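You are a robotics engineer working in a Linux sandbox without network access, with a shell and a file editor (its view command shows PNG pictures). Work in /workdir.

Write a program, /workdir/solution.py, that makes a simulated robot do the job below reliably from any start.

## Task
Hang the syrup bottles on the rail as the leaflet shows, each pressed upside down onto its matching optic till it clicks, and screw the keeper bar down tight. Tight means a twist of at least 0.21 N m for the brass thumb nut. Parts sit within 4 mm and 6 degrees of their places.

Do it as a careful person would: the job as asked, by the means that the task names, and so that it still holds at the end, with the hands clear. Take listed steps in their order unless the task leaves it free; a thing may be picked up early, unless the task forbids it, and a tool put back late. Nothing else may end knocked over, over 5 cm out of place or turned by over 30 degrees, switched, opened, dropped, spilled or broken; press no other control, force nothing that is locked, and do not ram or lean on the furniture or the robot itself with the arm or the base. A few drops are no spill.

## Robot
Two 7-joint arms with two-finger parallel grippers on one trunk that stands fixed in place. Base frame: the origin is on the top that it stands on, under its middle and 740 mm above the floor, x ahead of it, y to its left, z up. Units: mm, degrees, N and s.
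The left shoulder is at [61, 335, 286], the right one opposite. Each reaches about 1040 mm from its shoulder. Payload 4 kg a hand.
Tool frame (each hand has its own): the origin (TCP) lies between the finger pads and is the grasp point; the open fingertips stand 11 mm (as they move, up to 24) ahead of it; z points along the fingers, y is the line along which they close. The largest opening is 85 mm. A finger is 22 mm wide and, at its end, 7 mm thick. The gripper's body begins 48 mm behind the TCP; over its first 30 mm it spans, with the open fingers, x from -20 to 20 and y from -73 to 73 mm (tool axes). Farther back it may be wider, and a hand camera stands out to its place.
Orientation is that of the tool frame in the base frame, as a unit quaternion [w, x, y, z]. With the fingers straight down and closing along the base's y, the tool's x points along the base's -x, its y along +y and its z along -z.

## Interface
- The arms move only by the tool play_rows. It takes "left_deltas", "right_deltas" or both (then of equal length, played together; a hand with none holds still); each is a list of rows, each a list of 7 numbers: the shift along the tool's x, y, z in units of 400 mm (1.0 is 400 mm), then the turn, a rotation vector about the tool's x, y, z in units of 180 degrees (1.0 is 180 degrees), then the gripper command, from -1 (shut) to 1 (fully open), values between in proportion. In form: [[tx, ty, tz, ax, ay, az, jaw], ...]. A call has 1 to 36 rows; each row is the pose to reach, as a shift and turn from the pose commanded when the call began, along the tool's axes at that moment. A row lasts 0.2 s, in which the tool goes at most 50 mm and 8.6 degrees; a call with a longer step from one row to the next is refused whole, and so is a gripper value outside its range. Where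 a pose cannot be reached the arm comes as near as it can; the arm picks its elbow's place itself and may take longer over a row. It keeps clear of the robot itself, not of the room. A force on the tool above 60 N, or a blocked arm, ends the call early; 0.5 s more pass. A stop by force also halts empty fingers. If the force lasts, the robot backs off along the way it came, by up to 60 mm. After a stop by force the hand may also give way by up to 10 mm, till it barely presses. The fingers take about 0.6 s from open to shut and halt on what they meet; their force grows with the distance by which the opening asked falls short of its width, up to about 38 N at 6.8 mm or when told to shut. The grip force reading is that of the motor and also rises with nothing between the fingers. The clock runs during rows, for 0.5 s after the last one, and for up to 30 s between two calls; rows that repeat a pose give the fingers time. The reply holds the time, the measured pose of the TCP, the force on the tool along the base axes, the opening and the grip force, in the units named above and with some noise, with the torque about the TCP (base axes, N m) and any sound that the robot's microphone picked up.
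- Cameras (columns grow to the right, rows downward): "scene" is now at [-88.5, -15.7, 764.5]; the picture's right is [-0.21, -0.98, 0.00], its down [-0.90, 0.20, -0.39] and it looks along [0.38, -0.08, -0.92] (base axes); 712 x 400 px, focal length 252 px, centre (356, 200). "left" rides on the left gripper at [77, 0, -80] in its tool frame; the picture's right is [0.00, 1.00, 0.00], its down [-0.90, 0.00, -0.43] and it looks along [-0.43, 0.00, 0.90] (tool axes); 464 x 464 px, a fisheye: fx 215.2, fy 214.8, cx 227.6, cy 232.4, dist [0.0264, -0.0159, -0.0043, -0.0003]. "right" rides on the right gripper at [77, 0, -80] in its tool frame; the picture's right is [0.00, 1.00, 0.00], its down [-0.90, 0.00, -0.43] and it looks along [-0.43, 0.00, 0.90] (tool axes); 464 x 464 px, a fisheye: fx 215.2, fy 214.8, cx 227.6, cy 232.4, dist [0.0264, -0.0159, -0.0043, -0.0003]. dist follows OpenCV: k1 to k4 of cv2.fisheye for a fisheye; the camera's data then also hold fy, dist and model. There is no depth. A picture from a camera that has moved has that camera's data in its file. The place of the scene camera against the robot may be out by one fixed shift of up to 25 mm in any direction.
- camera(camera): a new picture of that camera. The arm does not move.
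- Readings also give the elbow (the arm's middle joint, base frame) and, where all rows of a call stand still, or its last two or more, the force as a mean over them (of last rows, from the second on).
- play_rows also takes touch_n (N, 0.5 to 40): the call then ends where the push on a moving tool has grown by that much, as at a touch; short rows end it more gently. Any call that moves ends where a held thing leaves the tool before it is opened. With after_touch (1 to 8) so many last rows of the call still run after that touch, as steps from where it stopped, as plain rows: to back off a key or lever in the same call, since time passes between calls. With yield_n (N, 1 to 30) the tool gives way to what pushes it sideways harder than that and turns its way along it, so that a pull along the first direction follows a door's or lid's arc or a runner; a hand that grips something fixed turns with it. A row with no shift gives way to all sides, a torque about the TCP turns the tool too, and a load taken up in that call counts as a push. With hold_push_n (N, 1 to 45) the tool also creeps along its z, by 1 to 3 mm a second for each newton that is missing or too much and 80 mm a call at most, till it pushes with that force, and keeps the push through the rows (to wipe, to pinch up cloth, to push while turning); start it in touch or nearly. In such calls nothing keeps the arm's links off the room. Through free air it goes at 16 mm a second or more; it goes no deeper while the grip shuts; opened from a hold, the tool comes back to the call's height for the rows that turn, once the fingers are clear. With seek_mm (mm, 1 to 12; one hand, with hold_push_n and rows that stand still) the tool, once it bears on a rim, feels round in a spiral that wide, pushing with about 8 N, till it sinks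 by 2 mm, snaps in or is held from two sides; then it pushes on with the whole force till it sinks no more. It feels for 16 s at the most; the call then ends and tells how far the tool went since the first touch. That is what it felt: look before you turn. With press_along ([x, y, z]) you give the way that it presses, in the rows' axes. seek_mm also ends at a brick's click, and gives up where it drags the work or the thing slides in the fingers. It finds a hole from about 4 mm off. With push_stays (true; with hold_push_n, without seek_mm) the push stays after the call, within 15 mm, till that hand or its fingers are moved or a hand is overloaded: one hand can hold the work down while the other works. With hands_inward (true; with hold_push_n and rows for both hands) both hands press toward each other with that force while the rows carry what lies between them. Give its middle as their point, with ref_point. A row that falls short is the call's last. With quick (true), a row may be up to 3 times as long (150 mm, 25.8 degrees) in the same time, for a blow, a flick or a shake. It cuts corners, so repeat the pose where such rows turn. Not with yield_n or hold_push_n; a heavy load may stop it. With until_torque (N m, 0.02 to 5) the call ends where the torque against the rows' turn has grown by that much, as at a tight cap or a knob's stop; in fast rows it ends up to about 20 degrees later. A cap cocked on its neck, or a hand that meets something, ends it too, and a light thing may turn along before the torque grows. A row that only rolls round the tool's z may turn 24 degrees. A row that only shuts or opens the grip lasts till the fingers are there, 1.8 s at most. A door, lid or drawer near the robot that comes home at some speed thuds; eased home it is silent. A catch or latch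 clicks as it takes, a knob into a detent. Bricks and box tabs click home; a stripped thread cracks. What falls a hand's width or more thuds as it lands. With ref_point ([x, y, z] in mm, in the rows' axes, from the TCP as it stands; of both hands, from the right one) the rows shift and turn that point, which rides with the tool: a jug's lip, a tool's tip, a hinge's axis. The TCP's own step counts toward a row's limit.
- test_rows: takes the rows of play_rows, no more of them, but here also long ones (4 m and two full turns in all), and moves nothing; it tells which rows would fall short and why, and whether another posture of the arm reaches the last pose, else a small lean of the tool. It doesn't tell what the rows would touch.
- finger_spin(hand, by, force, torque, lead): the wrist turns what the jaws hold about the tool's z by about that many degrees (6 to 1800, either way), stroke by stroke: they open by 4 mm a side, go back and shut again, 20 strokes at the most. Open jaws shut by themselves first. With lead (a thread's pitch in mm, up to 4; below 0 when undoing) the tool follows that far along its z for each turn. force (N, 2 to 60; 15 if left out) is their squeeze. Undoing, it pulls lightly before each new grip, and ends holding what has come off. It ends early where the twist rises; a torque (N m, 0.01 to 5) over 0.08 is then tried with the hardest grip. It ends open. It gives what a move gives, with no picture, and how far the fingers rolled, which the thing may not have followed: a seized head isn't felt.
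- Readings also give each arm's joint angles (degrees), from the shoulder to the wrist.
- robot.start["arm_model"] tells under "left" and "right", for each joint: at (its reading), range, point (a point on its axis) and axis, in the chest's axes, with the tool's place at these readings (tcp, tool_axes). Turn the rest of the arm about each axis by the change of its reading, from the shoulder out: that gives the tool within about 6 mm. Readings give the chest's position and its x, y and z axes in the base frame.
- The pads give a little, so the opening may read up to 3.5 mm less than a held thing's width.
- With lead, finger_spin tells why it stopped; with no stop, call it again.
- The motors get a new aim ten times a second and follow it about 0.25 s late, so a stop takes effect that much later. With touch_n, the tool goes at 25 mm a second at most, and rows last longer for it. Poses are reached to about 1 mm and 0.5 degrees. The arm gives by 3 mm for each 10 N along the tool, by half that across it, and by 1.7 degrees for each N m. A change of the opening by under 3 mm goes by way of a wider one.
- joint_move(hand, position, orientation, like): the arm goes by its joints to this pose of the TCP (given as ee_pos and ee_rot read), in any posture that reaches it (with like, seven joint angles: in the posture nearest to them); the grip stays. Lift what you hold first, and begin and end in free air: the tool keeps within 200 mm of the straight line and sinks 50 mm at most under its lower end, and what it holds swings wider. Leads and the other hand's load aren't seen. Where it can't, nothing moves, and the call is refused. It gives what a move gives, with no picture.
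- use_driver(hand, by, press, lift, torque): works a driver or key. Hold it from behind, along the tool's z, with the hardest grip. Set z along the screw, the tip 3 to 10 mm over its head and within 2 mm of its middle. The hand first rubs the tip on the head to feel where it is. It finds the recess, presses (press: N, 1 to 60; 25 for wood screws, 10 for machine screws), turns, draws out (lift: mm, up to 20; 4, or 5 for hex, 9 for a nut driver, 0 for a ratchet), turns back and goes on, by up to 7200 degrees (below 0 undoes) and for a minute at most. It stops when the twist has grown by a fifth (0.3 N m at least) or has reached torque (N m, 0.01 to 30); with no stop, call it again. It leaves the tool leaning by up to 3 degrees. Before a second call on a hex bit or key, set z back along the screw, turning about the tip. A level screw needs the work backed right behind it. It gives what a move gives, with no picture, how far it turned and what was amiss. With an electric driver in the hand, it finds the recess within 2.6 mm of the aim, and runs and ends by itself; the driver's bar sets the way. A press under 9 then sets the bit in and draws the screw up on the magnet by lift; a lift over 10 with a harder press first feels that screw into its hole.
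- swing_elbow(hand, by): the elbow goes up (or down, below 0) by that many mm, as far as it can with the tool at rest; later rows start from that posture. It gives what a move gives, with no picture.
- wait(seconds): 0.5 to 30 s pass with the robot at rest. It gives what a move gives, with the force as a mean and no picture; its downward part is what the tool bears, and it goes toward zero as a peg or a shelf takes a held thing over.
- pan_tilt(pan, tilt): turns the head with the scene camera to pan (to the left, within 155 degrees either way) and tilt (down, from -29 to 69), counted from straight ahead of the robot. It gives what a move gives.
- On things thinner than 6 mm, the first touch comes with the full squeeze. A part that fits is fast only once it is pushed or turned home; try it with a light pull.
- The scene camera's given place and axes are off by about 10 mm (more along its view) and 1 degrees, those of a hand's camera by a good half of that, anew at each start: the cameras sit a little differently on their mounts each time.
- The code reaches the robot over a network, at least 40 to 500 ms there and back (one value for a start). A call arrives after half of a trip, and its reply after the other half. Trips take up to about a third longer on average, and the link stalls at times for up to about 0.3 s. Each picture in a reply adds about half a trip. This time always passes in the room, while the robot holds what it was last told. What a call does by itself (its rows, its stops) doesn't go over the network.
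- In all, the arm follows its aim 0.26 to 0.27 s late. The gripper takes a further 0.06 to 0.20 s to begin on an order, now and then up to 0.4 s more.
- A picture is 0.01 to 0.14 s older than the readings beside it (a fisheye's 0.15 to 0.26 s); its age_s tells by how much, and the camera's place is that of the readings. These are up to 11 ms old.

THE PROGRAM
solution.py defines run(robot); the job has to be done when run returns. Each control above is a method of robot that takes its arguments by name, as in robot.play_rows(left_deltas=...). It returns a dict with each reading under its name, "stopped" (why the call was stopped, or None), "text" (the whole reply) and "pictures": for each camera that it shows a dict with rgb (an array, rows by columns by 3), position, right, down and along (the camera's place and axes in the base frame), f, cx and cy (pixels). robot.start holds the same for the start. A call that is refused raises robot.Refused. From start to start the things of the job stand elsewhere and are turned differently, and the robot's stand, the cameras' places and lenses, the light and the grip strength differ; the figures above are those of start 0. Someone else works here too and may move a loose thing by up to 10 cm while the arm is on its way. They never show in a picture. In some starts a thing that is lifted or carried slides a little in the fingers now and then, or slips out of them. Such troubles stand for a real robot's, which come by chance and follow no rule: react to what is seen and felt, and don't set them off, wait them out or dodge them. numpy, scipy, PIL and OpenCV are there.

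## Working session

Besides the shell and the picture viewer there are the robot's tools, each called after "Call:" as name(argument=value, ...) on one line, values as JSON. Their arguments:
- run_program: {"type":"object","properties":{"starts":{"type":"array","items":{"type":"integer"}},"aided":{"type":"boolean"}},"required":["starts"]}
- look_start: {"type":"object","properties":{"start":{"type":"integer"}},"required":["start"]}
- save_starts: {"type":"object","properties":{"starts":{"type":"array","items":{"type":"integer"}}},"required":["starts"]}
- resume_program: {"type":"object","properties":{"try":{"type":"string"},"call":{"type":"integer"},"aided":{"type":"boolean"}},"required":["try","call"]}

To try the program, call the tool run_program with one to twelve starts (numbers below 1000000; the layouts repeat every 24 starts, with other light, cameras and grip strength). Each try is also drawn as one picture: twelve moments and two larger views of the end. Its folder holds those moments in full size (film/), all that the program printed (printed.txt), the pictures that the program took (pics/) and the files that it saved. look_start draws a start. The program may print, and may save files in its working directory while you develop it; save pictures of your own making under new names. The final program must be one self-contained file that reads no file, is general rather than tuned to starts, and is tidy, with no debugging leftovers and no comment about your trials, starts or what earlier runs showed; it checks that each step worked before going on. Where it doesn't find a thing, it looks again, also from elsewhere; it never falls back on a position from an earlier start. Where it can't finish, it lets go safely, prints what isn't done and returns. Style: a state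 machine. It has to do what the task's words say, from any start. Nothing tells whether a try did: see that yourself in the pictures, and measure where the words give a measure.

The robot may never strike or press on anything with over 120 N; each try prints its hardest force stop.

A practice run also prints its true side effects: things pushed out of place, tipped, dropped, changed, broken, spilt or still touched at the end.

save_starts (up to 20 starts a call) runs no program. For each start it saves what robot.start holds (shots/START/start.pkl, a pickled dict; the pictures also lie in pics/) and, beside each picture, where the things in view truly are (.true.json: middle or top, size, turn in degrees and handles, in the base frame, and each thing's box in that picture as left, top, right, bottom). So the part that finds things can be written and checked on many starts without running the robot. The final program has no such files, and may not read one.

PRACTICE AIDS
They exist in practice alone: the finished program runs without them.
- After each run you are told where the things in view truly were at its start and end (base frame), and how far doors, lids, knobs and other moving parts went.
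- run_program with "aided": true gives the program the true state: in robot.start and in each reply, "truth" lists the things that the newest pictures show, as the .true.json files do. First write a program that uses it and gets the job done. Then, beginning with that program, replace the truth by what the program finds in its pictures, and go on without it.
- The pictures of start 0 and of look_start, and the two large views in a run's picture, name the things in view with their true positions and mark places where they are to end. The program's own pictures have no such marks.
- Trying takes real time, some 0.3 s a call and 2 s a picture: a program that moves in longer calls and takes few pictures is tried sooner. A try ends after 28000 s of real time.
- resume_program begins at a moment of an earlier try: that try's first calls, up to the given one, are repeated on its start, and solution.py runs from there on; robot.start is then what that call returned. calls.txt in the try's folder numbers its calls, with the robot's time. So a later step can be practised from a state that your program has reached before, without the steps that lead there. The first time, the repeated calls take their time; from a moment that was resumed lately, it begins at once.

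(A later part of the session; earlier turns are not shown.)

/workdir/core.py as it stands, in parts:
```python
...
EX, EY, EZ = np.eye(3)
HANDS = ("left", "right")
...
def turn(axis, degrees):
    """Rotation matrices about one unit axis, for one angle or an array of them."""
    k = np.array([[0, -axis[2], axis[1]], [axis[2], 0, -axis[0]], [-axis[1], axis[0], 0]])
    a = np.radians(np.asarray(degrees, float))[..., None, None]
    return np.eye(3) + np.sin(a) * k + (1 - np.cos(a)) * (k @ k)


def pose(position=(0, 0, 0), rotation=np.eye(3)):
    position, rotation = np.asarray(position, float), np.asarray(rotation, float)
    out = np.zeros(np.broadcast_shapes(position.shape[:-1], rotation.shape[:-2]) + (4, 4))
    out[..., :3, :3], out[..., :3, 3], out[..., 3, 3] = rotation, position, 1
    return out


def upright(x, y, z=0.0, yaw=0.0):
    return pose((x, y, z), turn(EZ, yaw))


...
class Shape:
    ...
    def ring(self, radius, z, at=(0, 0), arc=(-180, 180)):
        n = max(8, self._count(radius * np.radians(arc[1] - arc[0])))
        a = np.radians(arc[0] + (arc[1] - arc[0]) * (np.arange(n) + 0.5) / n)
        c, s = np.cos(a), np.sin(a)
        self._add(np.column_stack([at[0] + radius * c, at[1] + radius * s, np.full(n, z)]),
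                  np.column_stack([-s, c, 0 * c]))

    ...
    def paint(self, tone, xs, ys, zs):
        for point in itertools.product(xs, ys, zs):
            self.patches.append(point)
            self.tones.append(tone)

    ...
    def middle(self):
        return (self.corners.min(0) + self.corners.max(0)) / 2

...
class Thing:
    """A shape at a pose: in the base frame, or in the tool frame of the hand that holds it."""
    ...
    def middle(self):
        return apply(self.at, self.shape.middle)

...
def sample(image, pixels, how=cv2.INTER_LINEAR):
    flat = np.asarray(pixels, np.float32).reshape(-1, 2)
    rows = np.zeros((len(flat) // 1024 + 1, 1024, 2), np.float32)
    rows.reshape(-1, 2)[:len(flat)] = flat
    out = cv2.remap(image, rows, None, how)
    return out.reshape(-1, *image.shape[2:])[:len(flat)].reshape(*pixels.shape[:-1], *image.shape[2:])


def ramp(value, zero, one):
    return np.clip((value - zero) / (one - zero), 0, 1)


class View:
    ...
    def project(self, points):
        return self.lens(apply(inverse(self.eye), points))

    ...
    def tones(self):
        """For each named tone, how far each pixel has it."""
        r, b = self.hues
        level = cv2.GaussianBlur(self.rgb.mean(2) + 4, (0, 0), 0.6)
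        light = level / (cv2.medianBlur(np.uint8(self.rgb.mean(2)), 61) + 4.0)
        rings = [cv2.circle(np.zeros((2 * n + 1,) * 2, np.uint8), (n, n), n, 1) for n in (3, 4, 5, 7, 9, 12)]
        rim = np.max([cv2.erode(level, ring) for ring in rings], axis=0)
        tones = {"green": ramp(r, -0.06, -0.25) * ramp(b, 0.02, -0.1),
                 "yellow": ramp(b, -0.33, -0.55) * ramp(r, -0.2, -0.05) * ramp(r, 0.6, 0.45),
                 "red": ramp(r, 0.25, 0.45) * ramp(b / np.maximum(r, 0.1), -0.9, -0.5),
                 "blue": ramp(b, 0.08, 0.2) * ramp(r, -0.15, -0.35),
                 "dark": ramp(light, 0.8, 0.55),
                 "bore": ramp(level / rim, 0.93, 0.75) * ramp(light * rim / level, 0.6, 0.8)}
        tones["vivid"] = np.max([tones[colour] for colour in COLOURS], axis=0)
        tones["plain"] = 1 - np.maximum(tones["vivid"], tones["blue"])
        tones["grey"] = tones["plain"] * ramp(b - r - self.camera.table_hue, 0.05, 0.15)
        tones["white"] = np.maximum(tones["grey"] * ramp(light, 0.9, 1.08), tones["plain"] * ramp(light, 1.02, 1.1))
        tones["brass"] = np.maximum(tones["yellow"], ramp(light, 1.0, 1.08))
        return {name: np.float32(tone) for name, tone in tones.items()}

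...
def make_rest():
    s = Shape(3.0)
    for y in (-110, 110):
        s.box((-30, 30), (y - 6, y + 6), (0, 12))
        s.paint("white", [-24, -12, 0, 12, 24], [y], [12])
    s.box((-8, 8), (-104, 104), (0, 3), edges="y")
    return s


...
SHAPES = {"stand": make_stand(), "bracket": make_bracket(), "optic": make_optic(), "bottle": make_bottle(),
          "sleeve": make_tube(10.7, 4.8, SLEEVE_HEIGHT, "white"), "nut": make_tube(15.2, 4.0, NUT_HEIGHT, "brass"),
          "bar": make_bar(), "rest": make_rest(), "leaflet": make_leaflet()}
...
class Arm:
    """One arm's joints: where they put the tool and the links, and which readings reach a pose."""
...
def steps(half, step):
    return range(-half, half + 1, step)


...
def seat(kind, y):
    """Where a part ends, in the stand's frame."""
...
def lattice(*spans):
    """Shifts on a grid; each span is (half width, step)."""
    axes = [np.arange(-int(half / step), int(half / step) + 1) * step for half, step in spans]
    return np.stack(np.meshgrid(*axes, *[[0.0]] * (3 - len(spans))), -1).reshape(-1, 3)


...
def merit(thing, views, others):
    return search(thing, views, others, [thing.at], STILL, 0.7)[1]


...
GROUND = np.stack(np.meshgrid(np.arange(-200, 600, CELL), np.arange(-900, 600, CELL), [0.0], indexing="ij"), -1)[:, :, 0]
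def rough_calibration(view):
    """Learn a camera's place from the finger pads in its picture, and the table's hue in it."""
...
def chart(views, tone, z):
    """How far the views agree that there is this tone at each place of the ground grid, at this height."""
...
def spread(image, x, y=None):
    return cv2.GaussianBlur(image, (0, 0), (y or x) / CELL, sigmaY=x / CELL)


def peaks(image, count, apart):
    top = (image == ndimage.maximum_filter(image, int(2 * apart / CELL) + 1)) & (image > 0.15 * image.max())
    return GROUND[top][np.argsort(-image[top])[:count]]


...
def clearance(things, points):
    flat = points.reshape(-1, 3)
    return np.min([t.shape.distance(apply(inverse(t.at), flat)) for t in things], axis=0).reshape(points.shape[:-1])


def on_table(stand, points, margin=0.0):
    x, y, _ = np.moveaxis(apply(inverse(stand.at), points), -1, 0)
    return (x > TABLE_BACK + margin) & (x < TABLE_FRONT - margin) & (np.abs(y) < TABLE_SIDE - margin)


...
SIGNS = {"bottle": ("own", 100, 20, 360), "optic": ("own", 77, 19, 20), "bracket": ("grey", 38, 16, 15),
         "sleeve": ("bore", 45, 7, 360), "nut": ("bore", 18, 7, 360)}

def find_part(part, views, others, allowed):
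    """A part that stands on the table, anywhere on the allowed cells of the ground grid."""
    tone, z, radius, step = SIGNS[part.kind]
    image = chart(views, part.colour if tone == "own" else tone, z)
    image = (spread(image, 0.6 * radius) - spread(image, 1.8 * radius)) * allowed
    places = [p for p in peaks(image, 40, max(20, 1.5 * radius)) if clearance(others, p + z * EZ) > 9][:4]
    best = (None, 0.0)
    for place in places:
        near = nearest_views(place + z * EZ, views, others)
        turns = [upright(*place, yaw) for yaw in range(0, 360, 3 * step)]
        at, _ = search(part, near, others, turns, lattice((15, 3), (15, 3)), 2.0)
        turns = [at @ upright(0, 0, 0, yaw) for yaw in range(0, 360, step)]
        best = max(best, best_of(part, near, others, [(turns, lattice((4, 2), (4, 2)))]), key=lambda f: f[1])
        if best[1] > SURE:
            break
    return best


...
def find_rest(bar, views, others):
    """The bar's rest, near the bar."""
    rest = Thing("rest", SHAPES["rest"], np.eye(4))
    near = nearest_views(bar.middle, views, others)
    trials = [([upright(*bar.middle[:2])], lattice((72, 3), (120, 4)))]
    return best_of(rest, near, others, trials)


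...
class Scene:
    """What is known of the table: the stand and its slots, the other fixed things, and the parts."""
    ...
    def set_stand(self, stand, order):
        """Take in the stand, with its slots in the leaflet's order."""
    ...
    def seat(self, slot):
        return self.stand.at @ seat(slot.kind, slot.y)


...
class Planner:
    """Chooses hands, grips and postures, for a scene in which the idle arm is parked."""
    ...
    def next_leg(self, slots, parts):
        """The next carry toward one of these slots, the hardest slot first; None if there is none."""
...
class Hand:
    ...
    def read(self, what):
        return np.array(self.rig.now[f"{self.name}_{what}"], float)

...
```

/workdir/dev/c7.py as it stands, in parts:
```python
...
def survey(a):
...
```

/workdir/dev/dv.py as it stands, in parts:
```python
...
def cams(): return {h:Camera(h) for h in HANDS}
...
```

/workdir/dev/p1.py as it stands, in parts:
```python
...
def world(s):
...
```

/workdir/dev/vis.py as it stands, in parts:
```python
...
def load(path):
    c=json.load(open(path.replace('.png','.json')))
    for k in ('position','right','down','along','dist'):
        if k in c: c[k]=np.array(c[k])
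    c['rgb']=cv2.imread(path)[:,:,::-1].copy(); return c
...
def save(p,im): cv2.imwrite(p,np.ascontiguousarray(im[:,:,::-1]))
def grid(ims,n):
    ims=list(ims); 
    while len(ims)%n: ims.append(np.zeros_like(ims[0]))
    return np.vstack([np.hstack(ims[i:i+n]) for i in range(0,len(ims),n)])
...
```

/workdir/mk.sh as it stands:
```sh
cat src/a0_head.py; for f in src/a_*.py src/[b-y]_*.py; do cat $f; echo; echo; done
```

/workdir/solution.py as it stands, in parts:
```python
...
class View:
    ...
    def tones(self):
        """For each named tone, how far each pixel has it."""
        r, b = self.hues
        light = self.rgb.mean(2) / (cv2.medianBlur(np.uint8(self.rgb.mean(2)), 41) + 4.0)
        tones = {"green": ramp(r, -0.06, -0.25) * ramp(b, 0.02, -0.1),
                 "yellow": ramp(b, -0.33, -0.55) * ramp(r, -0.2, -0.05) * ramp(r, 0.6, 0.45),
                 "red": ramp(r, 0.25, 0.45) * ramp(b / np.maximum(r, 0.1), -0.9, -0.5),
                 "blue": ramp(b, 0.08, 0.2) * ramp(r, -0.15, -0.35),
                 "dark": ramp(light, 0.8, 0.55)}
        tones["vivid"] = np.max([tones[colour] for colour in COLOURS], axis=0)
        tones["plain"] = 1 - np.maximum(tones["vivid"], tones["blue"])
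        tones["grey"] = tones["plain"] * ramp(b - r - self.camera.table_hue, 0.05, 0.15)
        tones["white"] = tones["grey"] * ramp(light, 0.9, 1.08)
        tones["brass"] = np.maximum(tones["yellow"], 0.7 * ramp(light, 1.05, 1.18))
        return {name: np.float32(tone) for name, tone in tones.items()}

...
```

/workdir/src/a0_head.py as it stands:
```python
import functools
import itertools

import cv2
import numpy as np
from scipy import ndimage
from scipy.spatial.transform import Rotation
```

View /workdir/v/a.png

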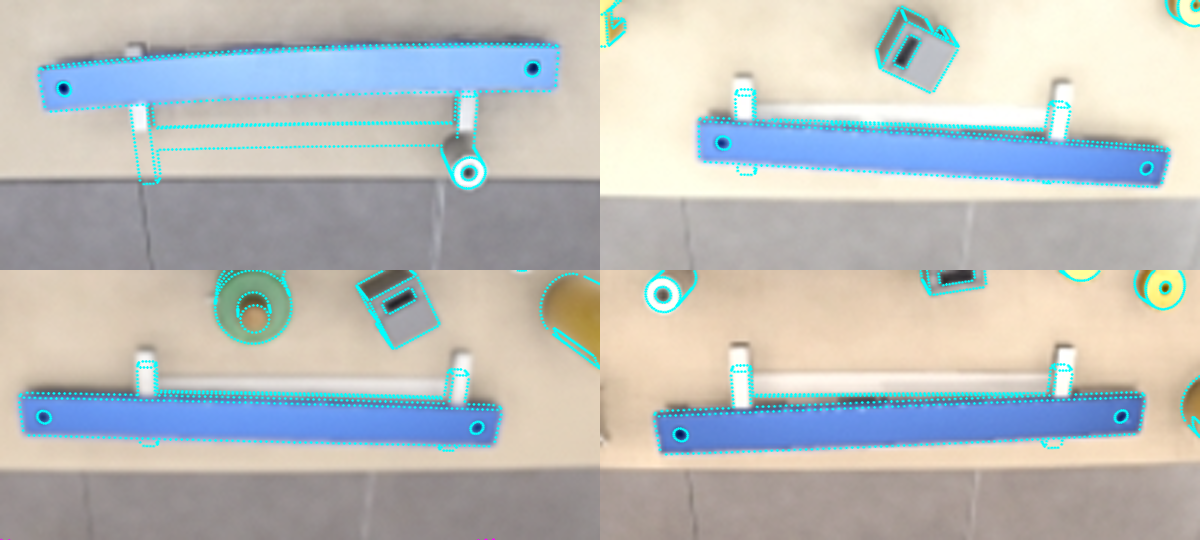

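```bash
cd /workdir; export OMP_NUM_THREADS=1 OPENBLAS_NUM_THREADS=1
python - <<'E'
p='src/i_find.py'; s=open(p).read()
s=s.replace('''    places = [p for p in peaks(image, 40, max(20, 1.5 * radius)) if clearance(others, p + z * EZ) > 9][:4]
''','''    lit = image > 0
    image[lit] *= clearance(others, GROUND[lit] + z * EZ * (tone != "bore")) > 9
    places = peaks(image, 4, max(20, 1.5 * radius))
''')
s=s.replace('''    trials = [([upright(*bar.middle[:2])], lattice((72, 3), (120, 4)))]
''','''    trials = [([upright(*bar.middle[:2]) @ upright(x, 0)], lattice((3, 3), (120, 4))) for x in steps(72, 9)]
''')
open(p,'w').write(s)
p='src/d_parts.py'; s=open(p).read()
s=s.replace('''        s.paint("white", [-24, -12, 0, 12, 24], [y], [12])
''','''        s.paint("white", [-24, -12, 0, 12, 24], [y], [12])
        s.paint("dull", [-39, -35, 35, 39], [y], [12])
''')
open(p,'w').write(s)
p='src/c_view.py'; s=open(p).read()
s=s.replace('''        tones["brass"]''','''        tones["dull"] = 1 - tones["white"]
        tones["brass"]''')
open(p,'w').write(s)
E
sh mk.sh > core.py;  (python -m dev.c7 010_start{48..54} > /tmp/o1 &  python -m dev.c7 010_start{55..59} 009_start39 009_start44 >/tmp/o2; wait); cat /tmp/o1 /tmp/o2 | sed 's/stand.*rest//'
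cat > dev/c9.py <<'E'
from dev.c7 import *
ims=[]
for s in ('010_start49','010_start54','009_start44'):
    ps=sorted(glob.glob(f'runs/{s}/pics/*t.png'))[:8]; C=cams(); vs=[lv(p,C) for p in ps]
    for v in vs[:2]: rough_calibration(v)
    im=np.dstack([chart(vs,'bore',45),chart(vs,'bore',18),chart(vs,'white',45)*.4])[::-1,::-1]
    ims.append(V.up(np.uint8(255*np.clip(im*2,0,1))[20:170,50:],1.5))
    ims.append(cv2.resize(np.uint8(255*np.dstack([vs[5].tones['bore']]*3)*.7+.3*vs[5].rgb)[:300],ims[0].shape[1::-1]))
V.save('v/a.png',V.grid(ims,2))
E
python -m dev.c9 >/dev/null
```

```text
48  [220.   0.] 0.68 0.8/2.3 0.8/2.2 [129. -90.] -0.06 min 0.61 13+4s
49  [222.  -0.] 0.67 nut 0.41 nut 125/0!!! 9.7/125.0 nut 125/0!!! 9.7/125.1 [ 179. -240.] 0.09 min 0.41 13+4s
50  [206.   0.] 0.50 nut 0.32 nut 184/-0!!! 13.9/184.2 nut 186/-0!!! 14.1/186.4 [ 179. -240.] 0.13 min 0.32 12+4s
51  [220.  -0.] 0.65 nut 0.35 sle none sle none nut 359/0!!! 31.0/359.0 nut 361/0!!! 31.1/361.0 [ 180. -241.] 0.15 min 0.35 11+4s
52  [221.   0.] 0.79 0.7/1.3 0.8/1.5 [129. -90.] -0.11 min 0.55 11+3s
53  [212.  -0.] 0.53 sle 0.29 sleeve 79/-0!!! 6.5/79.1 sleeve 82/-0!!! 6.7/82.4 [ 179. -241.] 0.06 min 0.29 12+3s
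54  [221.  -1.] 0.60 nut none nut none sle none sle none 0.7/1.0 0.8/1.3 [ 180. -240.] -0.02 min 0.55 11+3s
55  [212.  -1.] 0.49 nut 0.35 sle 0.26 sle 0.22 nut 403/0!!! sleeve 470/-0!!! sleeve 468/-0!!! 96.6/469.8 nut 403/0!!! sleeve 473/-0!!! sleeve 472/-0!!! 97.2/472.7 [ 180. -240.] -0.07 min 0.22 13+4s
56  [221.   0.] 0.78 1.0/2.1 0.8/1.6 [ 180. -240.] 0.14 min 0.59 14+4s
57  [221.  -0.] 0.73 0.9/1.7 0.9/1.6 [ 180. -240.] 0.02 min 0.60 13+4s
58  [222.   0.] 0.69 0.8/1.7 0.7/2.1 [ 180. -240.] 0.09 min 0.61 12+4s
59  [252.  -0.] 0.45 1.0/2.4 1.2/2.5 [ 179. -241.] -0.05 min 0.57 12+3s
39  [222.  -1.] 0.63 0.8/1.6 0.8/1.6 [ 180. -240.] -0.07 min 0.58 12+3s
44  [220.  -1.] 0.57 nut 0.37 nut 0.29 sle 0.25 sle 0.27 nut 487/-0!!! nut 245/0!!! sleeve 344/-0!!! sleeve 52/-0!!! 81.6/487.1 nut 488/-0!!! nut 247/0!!! sleeve 344/-0!!! sleeve 46/-0!!! 81.2/487.8 [ 180. -240.] -0.05 min 0.25 10+4s
```

View /workdir/v/a.png

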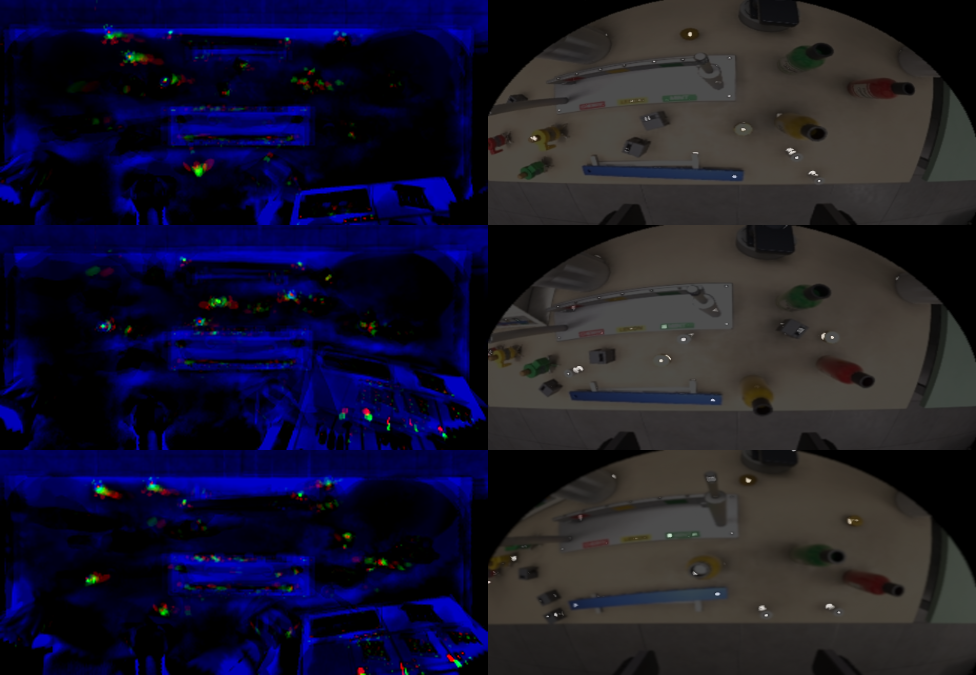

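```bash
cd /workdir; export OMP_NUM_THREADS=1 OPENBLAS_NUM_THREADS=1
python - <<'E'
p='src/c_view.py'; s=open(p).read()
s=s.replace('''        rings = [cv2.circle(np.zeros((2 * n + 1,) * 2, np.uint8), (n, n), n, 1) for n in (3, 4, 5, 7, 9, 12)]
        rim = np.max([cv2.erode(level, ring) for ring in rings], axis=0)
''','')
s=s.replace('''                 "dark": ramp(light, 0.8, 0.55),
                 "bore": ramp(level / rim, 0.93, 0.75) * ramp(light * rim / level, 0.6, 0.8)}''','''                 "dark": ramp(light, 0.8, 0.55)}''')
s=s.replace('''        return {name: np.float32(tone)''','''        shiny = np.float32(np.maximum(tones["white"], tones["brass"]))
        rings = [cv2.circle(np.zeros((2 * n + 1,) * 2, np.uint8), (n, n), n, 1) for n in (3, 4, 5, 7, 9, 12, 16)]
        tones["bore"] = np.max([ramp(level / cv2.erode(level, ring), 0.95, 0.8)
                                * ramp(cv2.filter2D(shiny, -1, ring / ring.sum()), 0.2, 0.6) for ring in rings], axis=0)
        return {name: np.float32(tone)''')
open(p,'w').write(s)
p='src/i_find.py'; s=open(p).read()
s=s.replace('''    places = peaks(image, 4, max(20, 1.5 * radius))
''','''    places = peaks(image, 8 if tone == "bore" else 4, max(12, 1.5 * radius))
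''')
s=s.replace('("bore", 45, 7, 360), "nut": ("bore", 18, 7, 360)','("bore", 45, 5, 360), "nut": ("bore", 18, 5, 360)')
s=s.replace("(image > 0.15 * image.max())","(image > 0.1 * image.max())")
open(p,'w').write(s)
E
sh mk.sh > core.py;  (python -m dev.c7 010_start{48..54} > /tmp/o1 &  python -m dev.c7 010_start{55..59} 009_start39 009_start44 >/tmp/o2; wait); cat /tmp/o1 /tmp/o2 | sed 's/stand.*rest//'
```

```text
48  [220.   0.] 0.68 0.8/2.3 0.8/2.2 [129. -90.] -0.06 min 0.61 13+4s
49  [222.  -0.] 0.67 0.8/1.7 0.8/1.3 [ 179. -240.] 0.09 min 0.56 12+4s
50  [206.   0.] 0.50 0.8/1.1 0.8/1.2 [ 179. -240.] 0.13 min 0.59 13+4s
51  [220.  -0.] 0.65 1.2/1.9 1.1/1.9 [ 179. -241.] 0.16 min 0.60 12+4s
52  [221.   0.] 0.79 0.7/1.3 0.8/1.5 [129. -90.] -0.11 min 0.55 14+3s
53  [212.  -0.] 0.53 0.9/1.3 0.9/1.3 [ 179. -241.] 0.06 min 0.64 15+4s
54  [221.  -1.] 0.60 nut none sle none sle none 0.7/1.0 0.8/1.4 [ 180. -240.] -0.03 min 0.55 14+3s
55  [212.  -1.] 0.49 1.1/1.8 1.2/1.9 [ 180. -240.] -0.07 min 0.58 13+3s
56  [221.   0.] 0.78 1.0/2.1 0.8/1.6 [ 180. -240.] 0.14 min 0.59 13+3s
57  [221.  -0.] 0.73 0.9/1.7 0.9/1.6 [ 180. -240.] 0.02 min 0.60 13+4s
58  [222.   0.] 0.69 0.8/1.7 0.7/2.1 [ 180. -240.] 0.09 min 0.61 12+5s
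59  [252.  -0.] 0.45 1.0/2.4 1.2/2.5 [ 179. -241.] -0.05 min 0.57 14+3s
39  [222.  -1.] 0.63 0.8/1.6 0.8/1.6 [ 180. -240.] -0.07 min 0.58 12+4s
44  [220.  -1.] 0.57 1.4/2.8 1.3/2.2 [ 180. -240.] -0.05 min 0.55 12+4s
```

```bash
cd /workdir; export OMP_NUM_THREADS=1 OPENBLAS_NUM_THREADS=1
sed -i 's/s.box((-8, 8), (-104, 104), (0, 3), edges="y")/s.box((-8, 8), (-104, 104), (0, 3), edges="")/' src/d_parts.py; sh mk.sh > core.py
cat > dev/c9.py <<'E'
from dev.c7 import *
S,vs=survey('010_start54')
for z in (18,45):
    im=chart(vs,'bore',z); im=(spread(im,3)-spread(im,9))*on_table(S.stand,GROUND)
    for w in world(6):
        if w.kind==('nut' if z==18 else 'sleeve'):
            i,j=np.round((w.at[:2,3]-[-200,-900])/4).astype(int); print(w,w.at[:2,3],im[i-1:i+2,j-1:j+2].max(),clearance(S.things,w.at[:3,3]),[(round(float(sample(v.tones['bore'],v.project(w.at[:3,3]+z*EZ)[None])[0]),2),round(float(sample(v.clear,v.project(w.at[:3,3]+z*EZ)[None])[0]),1)) for v in vs])
    lit=im>0; im[lit]*=clearance(S.things,GROUND[lit])>9; print(im.max(),peaks(im,8,12).tolist())
for s in ('010_start50','010_start53','010_start59','010_start55'): survey(s)
E
python -m dev.c9 | sed 's/stand.*rest//'
```

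```text
54  [220.  -1.] 0.60 nut none sle none sle none 0.7/1.0 0.8/1.4 [ 180. -240.] -0.03 min 0.55 11+3s
brass nut [248. 125.] 0.36761186 0.013158467401824648 [(1.0, 1.0), (0.16, 0.0), (0.86, 1.0), (0.0, 0.0), (0.0, 0.0), (1.0, 1.0), (1.0, 1.0), (1.0, 1.0)]
brass nut [ 313. -184.] 0.24289063 74.46633666577014 [(0.39, 1.0), (0.41, 1.0), (1.0, 1.0), (0.9, 1.0), (0.65, 0.0), (0.99, 1.0), (1.0, 1.0), (0.86, 1.0)]
0.5073471 [[-200.0, -796.0, 0.0], [-140.0, -384.0, 0.0], [-128.0, -832.0, 0.0], [-116.0, -392.0, 0.0], [-112.0, -800.0, 0.0], [-148.0, -444.0, 0.0], [-164.0, -500.0, 0.0], [-76.0, -456.0, 0.0]]
spacer sleeve [ 259. -134.] 0.26156425 20.89070937415769 [(1.0, 1.0), (0.55, 1.0), (0.98, 1.0), (0.0, 1.0), (0.0, 0.0), (0.99, 1.0), (0.91, 1.0), (1.0, 1.0)]
spacer sleeve [ 330. -380.] 0.25147778 45.81490380665982 [(0.9, 1.0), (1.0, 1.0), (1.0, 1.0), (1.0, 1.0), (1.0, 1.0), (0.89, 1.0), (0.0, 0.4), (0.0, 0.0)]
0.48565432 [[-116.0, -392.0, 0.0], [-104.0, -808.0, 0.0], [-96.0, -396.0, 0.0], [-180.0, -696.0, 0.0], [-172.0, -776.0, 0.0], [-36.0, -780.0, 0.0], [-60.0, -456.0, 0.0], [-140.0, -500.0, 0.0]]
50  [220.  -0.] 0.56 0.8/1.1 0.8/1.2 [ 179. -240.] 0.13 min 0.59 10+3s
53  [220.  -0.] 0.56 0.9/1.3 0.9/1.3 [ 179. -241.] 0.06 min 0.64 12+3s
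59  [223.  -1.] 0.52 1.0/2.4 1.2/2.5 [ 179. -241.] -0.05 min 0.57 12+4s
55  [222.  -1.] 0.47 1.1/1.8 1.2/1.9 [ 180. -240.] -0.07 min 0.58 12+3s
```

```bash
cd /workdir; export OMP_NUM_THREADS=1 OPENBLAS_NUM_THREADS=1
cat > dev/p2.py <<'E'
from core import *
from dev.p1 import world
import pickle,time,sys,os
def scene(s):
    S=Scene(); f=f'dev/scenes/{s}.pkl'; W=world(s)
    if os.path.exists(f): fx=[Thing(k,SHAPES[k],at,c) for k,at,c in pickle.load(open(f,'rb')) if k in('stand','leaflet')]
    else:
        xy={22:(180,-40)}.get(s,(180,-240)); fx=[Thing('stand',SHAPES['stand'],upright(*xy))]
        fx.append(Thing('leaflet',SHAPES['leaflet'],upright(60,-615 if s!=22 else -450,6.8,10 if s!=22 else 0)@pose((-60*(s==22),0,0),turn(EY,-30))))
    S.set_stand(fx[0],{'green':88.,'yellow':0.,'red':-88.}); S.fixtures+=fx[1:]+[Thing('rest',SHAPES['rest'],fx[0].at@upright(220,0))]
    for w in W:
        if w.kind not in('optic','bottle'): w.colour=None
    S.parts=W; return S
def desc(leg):
    g=leg.goal@leg.grip; z=g[:3,2]
    return f"{leg.part.kind[:3]}{'' if not leg.slot else int(leg.slot.y)}{'~' if not leg.slot else ''}{leg.hand[0].upper()}{leg.merit[0]:.0f}/{leg.merit[1]:.0f}"
def play(s):
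    d=pickle.load(open(f'shots/{s}/start.pkl','rb')); S=scene(s); P=Planner(S,{h:Arm(h,d) for h in HANDS}); out=[]; t0=time.time()
    while S.next_slots and len(out)<30:
        slots=S.next_slots; parts=[p for p in S.loose if p.kind==slots[0].kind]
        leg=P.next_leg(slots,parts)
        if leg is None:
            sl=slots[0]; out.append(f'FAIL:{sl}'); sl.part=[p for p in parts if p.colour==sl.colour][0]; sl.part.at=S.seat(sl); continue
        out.append(desc(leg)); leg.part.at=leg.goal
        if leg.slot: leg.slot.part=leg.part
    print(s,f'{time.time()-t0:.0f}s',' '.join(out),flush=True)
if __name__=='__main__':
    for s in map(int,sys.argv[1:]): play(s)
E
(python -m dev.p2 0 1 2 > /tmp/o1 &  python -m dev.p2 3 4 22 >/tmp/o2; wait); cat /tmp/o1 /tmp/o2
```

```text
0 94s bra88R16/16 bra0L28/30 bra-88R21/30 opt88L20/21 opt-88R10/24 opt0L26/30 bot~L17/19 bot-88L15/19 bot~L18/20 bot0L15/20 bot~R12/13 bot88L9/13 sle-155L30/30 sle155R27/30 bar0R24/24 nut-155R23/30 nut155L23/30
1 109s bra~L10/7 bra-88R7/7 bra0L26/30 bra~R27/30 bra88L28/30 opt-88R19/20 opt88R21/24 opt~R27/30 opt0R24/30 bot~R16/16 bot-88L13/16 bot~L16/17 bot0L13/17 bot88R6/6 sle-155R27/27 sle155L30/30 bar0R24/24 nut-155R23/30 nut155L23/30
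2 86s bra~R10/7 bra-88R7/7 bra0L29/30 bra88L27/30 opt-88R20/20 opt88R21/24 opt0R19/30 bot~R14/15 bot-88L11/15 bot~R16/17 bot0L13/17 bot88R3/6 sle-155R27/27 sle155R30/30 bar0R24/24 nut-155R23/30 nut155L17/30
3 115s bra-88R7/7 bra0R13/30 bra~R24/30 bra88L22/30 opt-88R20/20 opt88R21/24 opt0R22/30 bot~R14/16 bot-88L11/16 bot~R16/17 bot0L13/17 bot~R9/6 bot88R6/6 sle-155R27/27 sle155R30/30 bar0R24/24 nut-155R23/30 nut155L23/30
4 96s bra88R16/16 bra0L20/30 bra-88R8/30 opt88R19/21 opt-88L22/24 opt0R15/30 bot~L18/19 bot-88L15/19 bot~L18/20 bot0L16/20 bot~L10/13 bot88L9/13 sle-155L30/30 sle155R27/30 bar0R24/24 nut-155L23/30 nut155R22/30
22 86s bra88R30/30 bra0L30/30 bra-88L8/30 opt88R19/21 opt-88L20/24 opt0R26/30 bot~L18/18 bot-88L15/18 bot~R19/19 bot88R16/19 bot~R10/9 bot0L7/9 sle-155L30/30 sle155R25/30 bar0R24/24 nut-155R23/30 nut155R23/30
```

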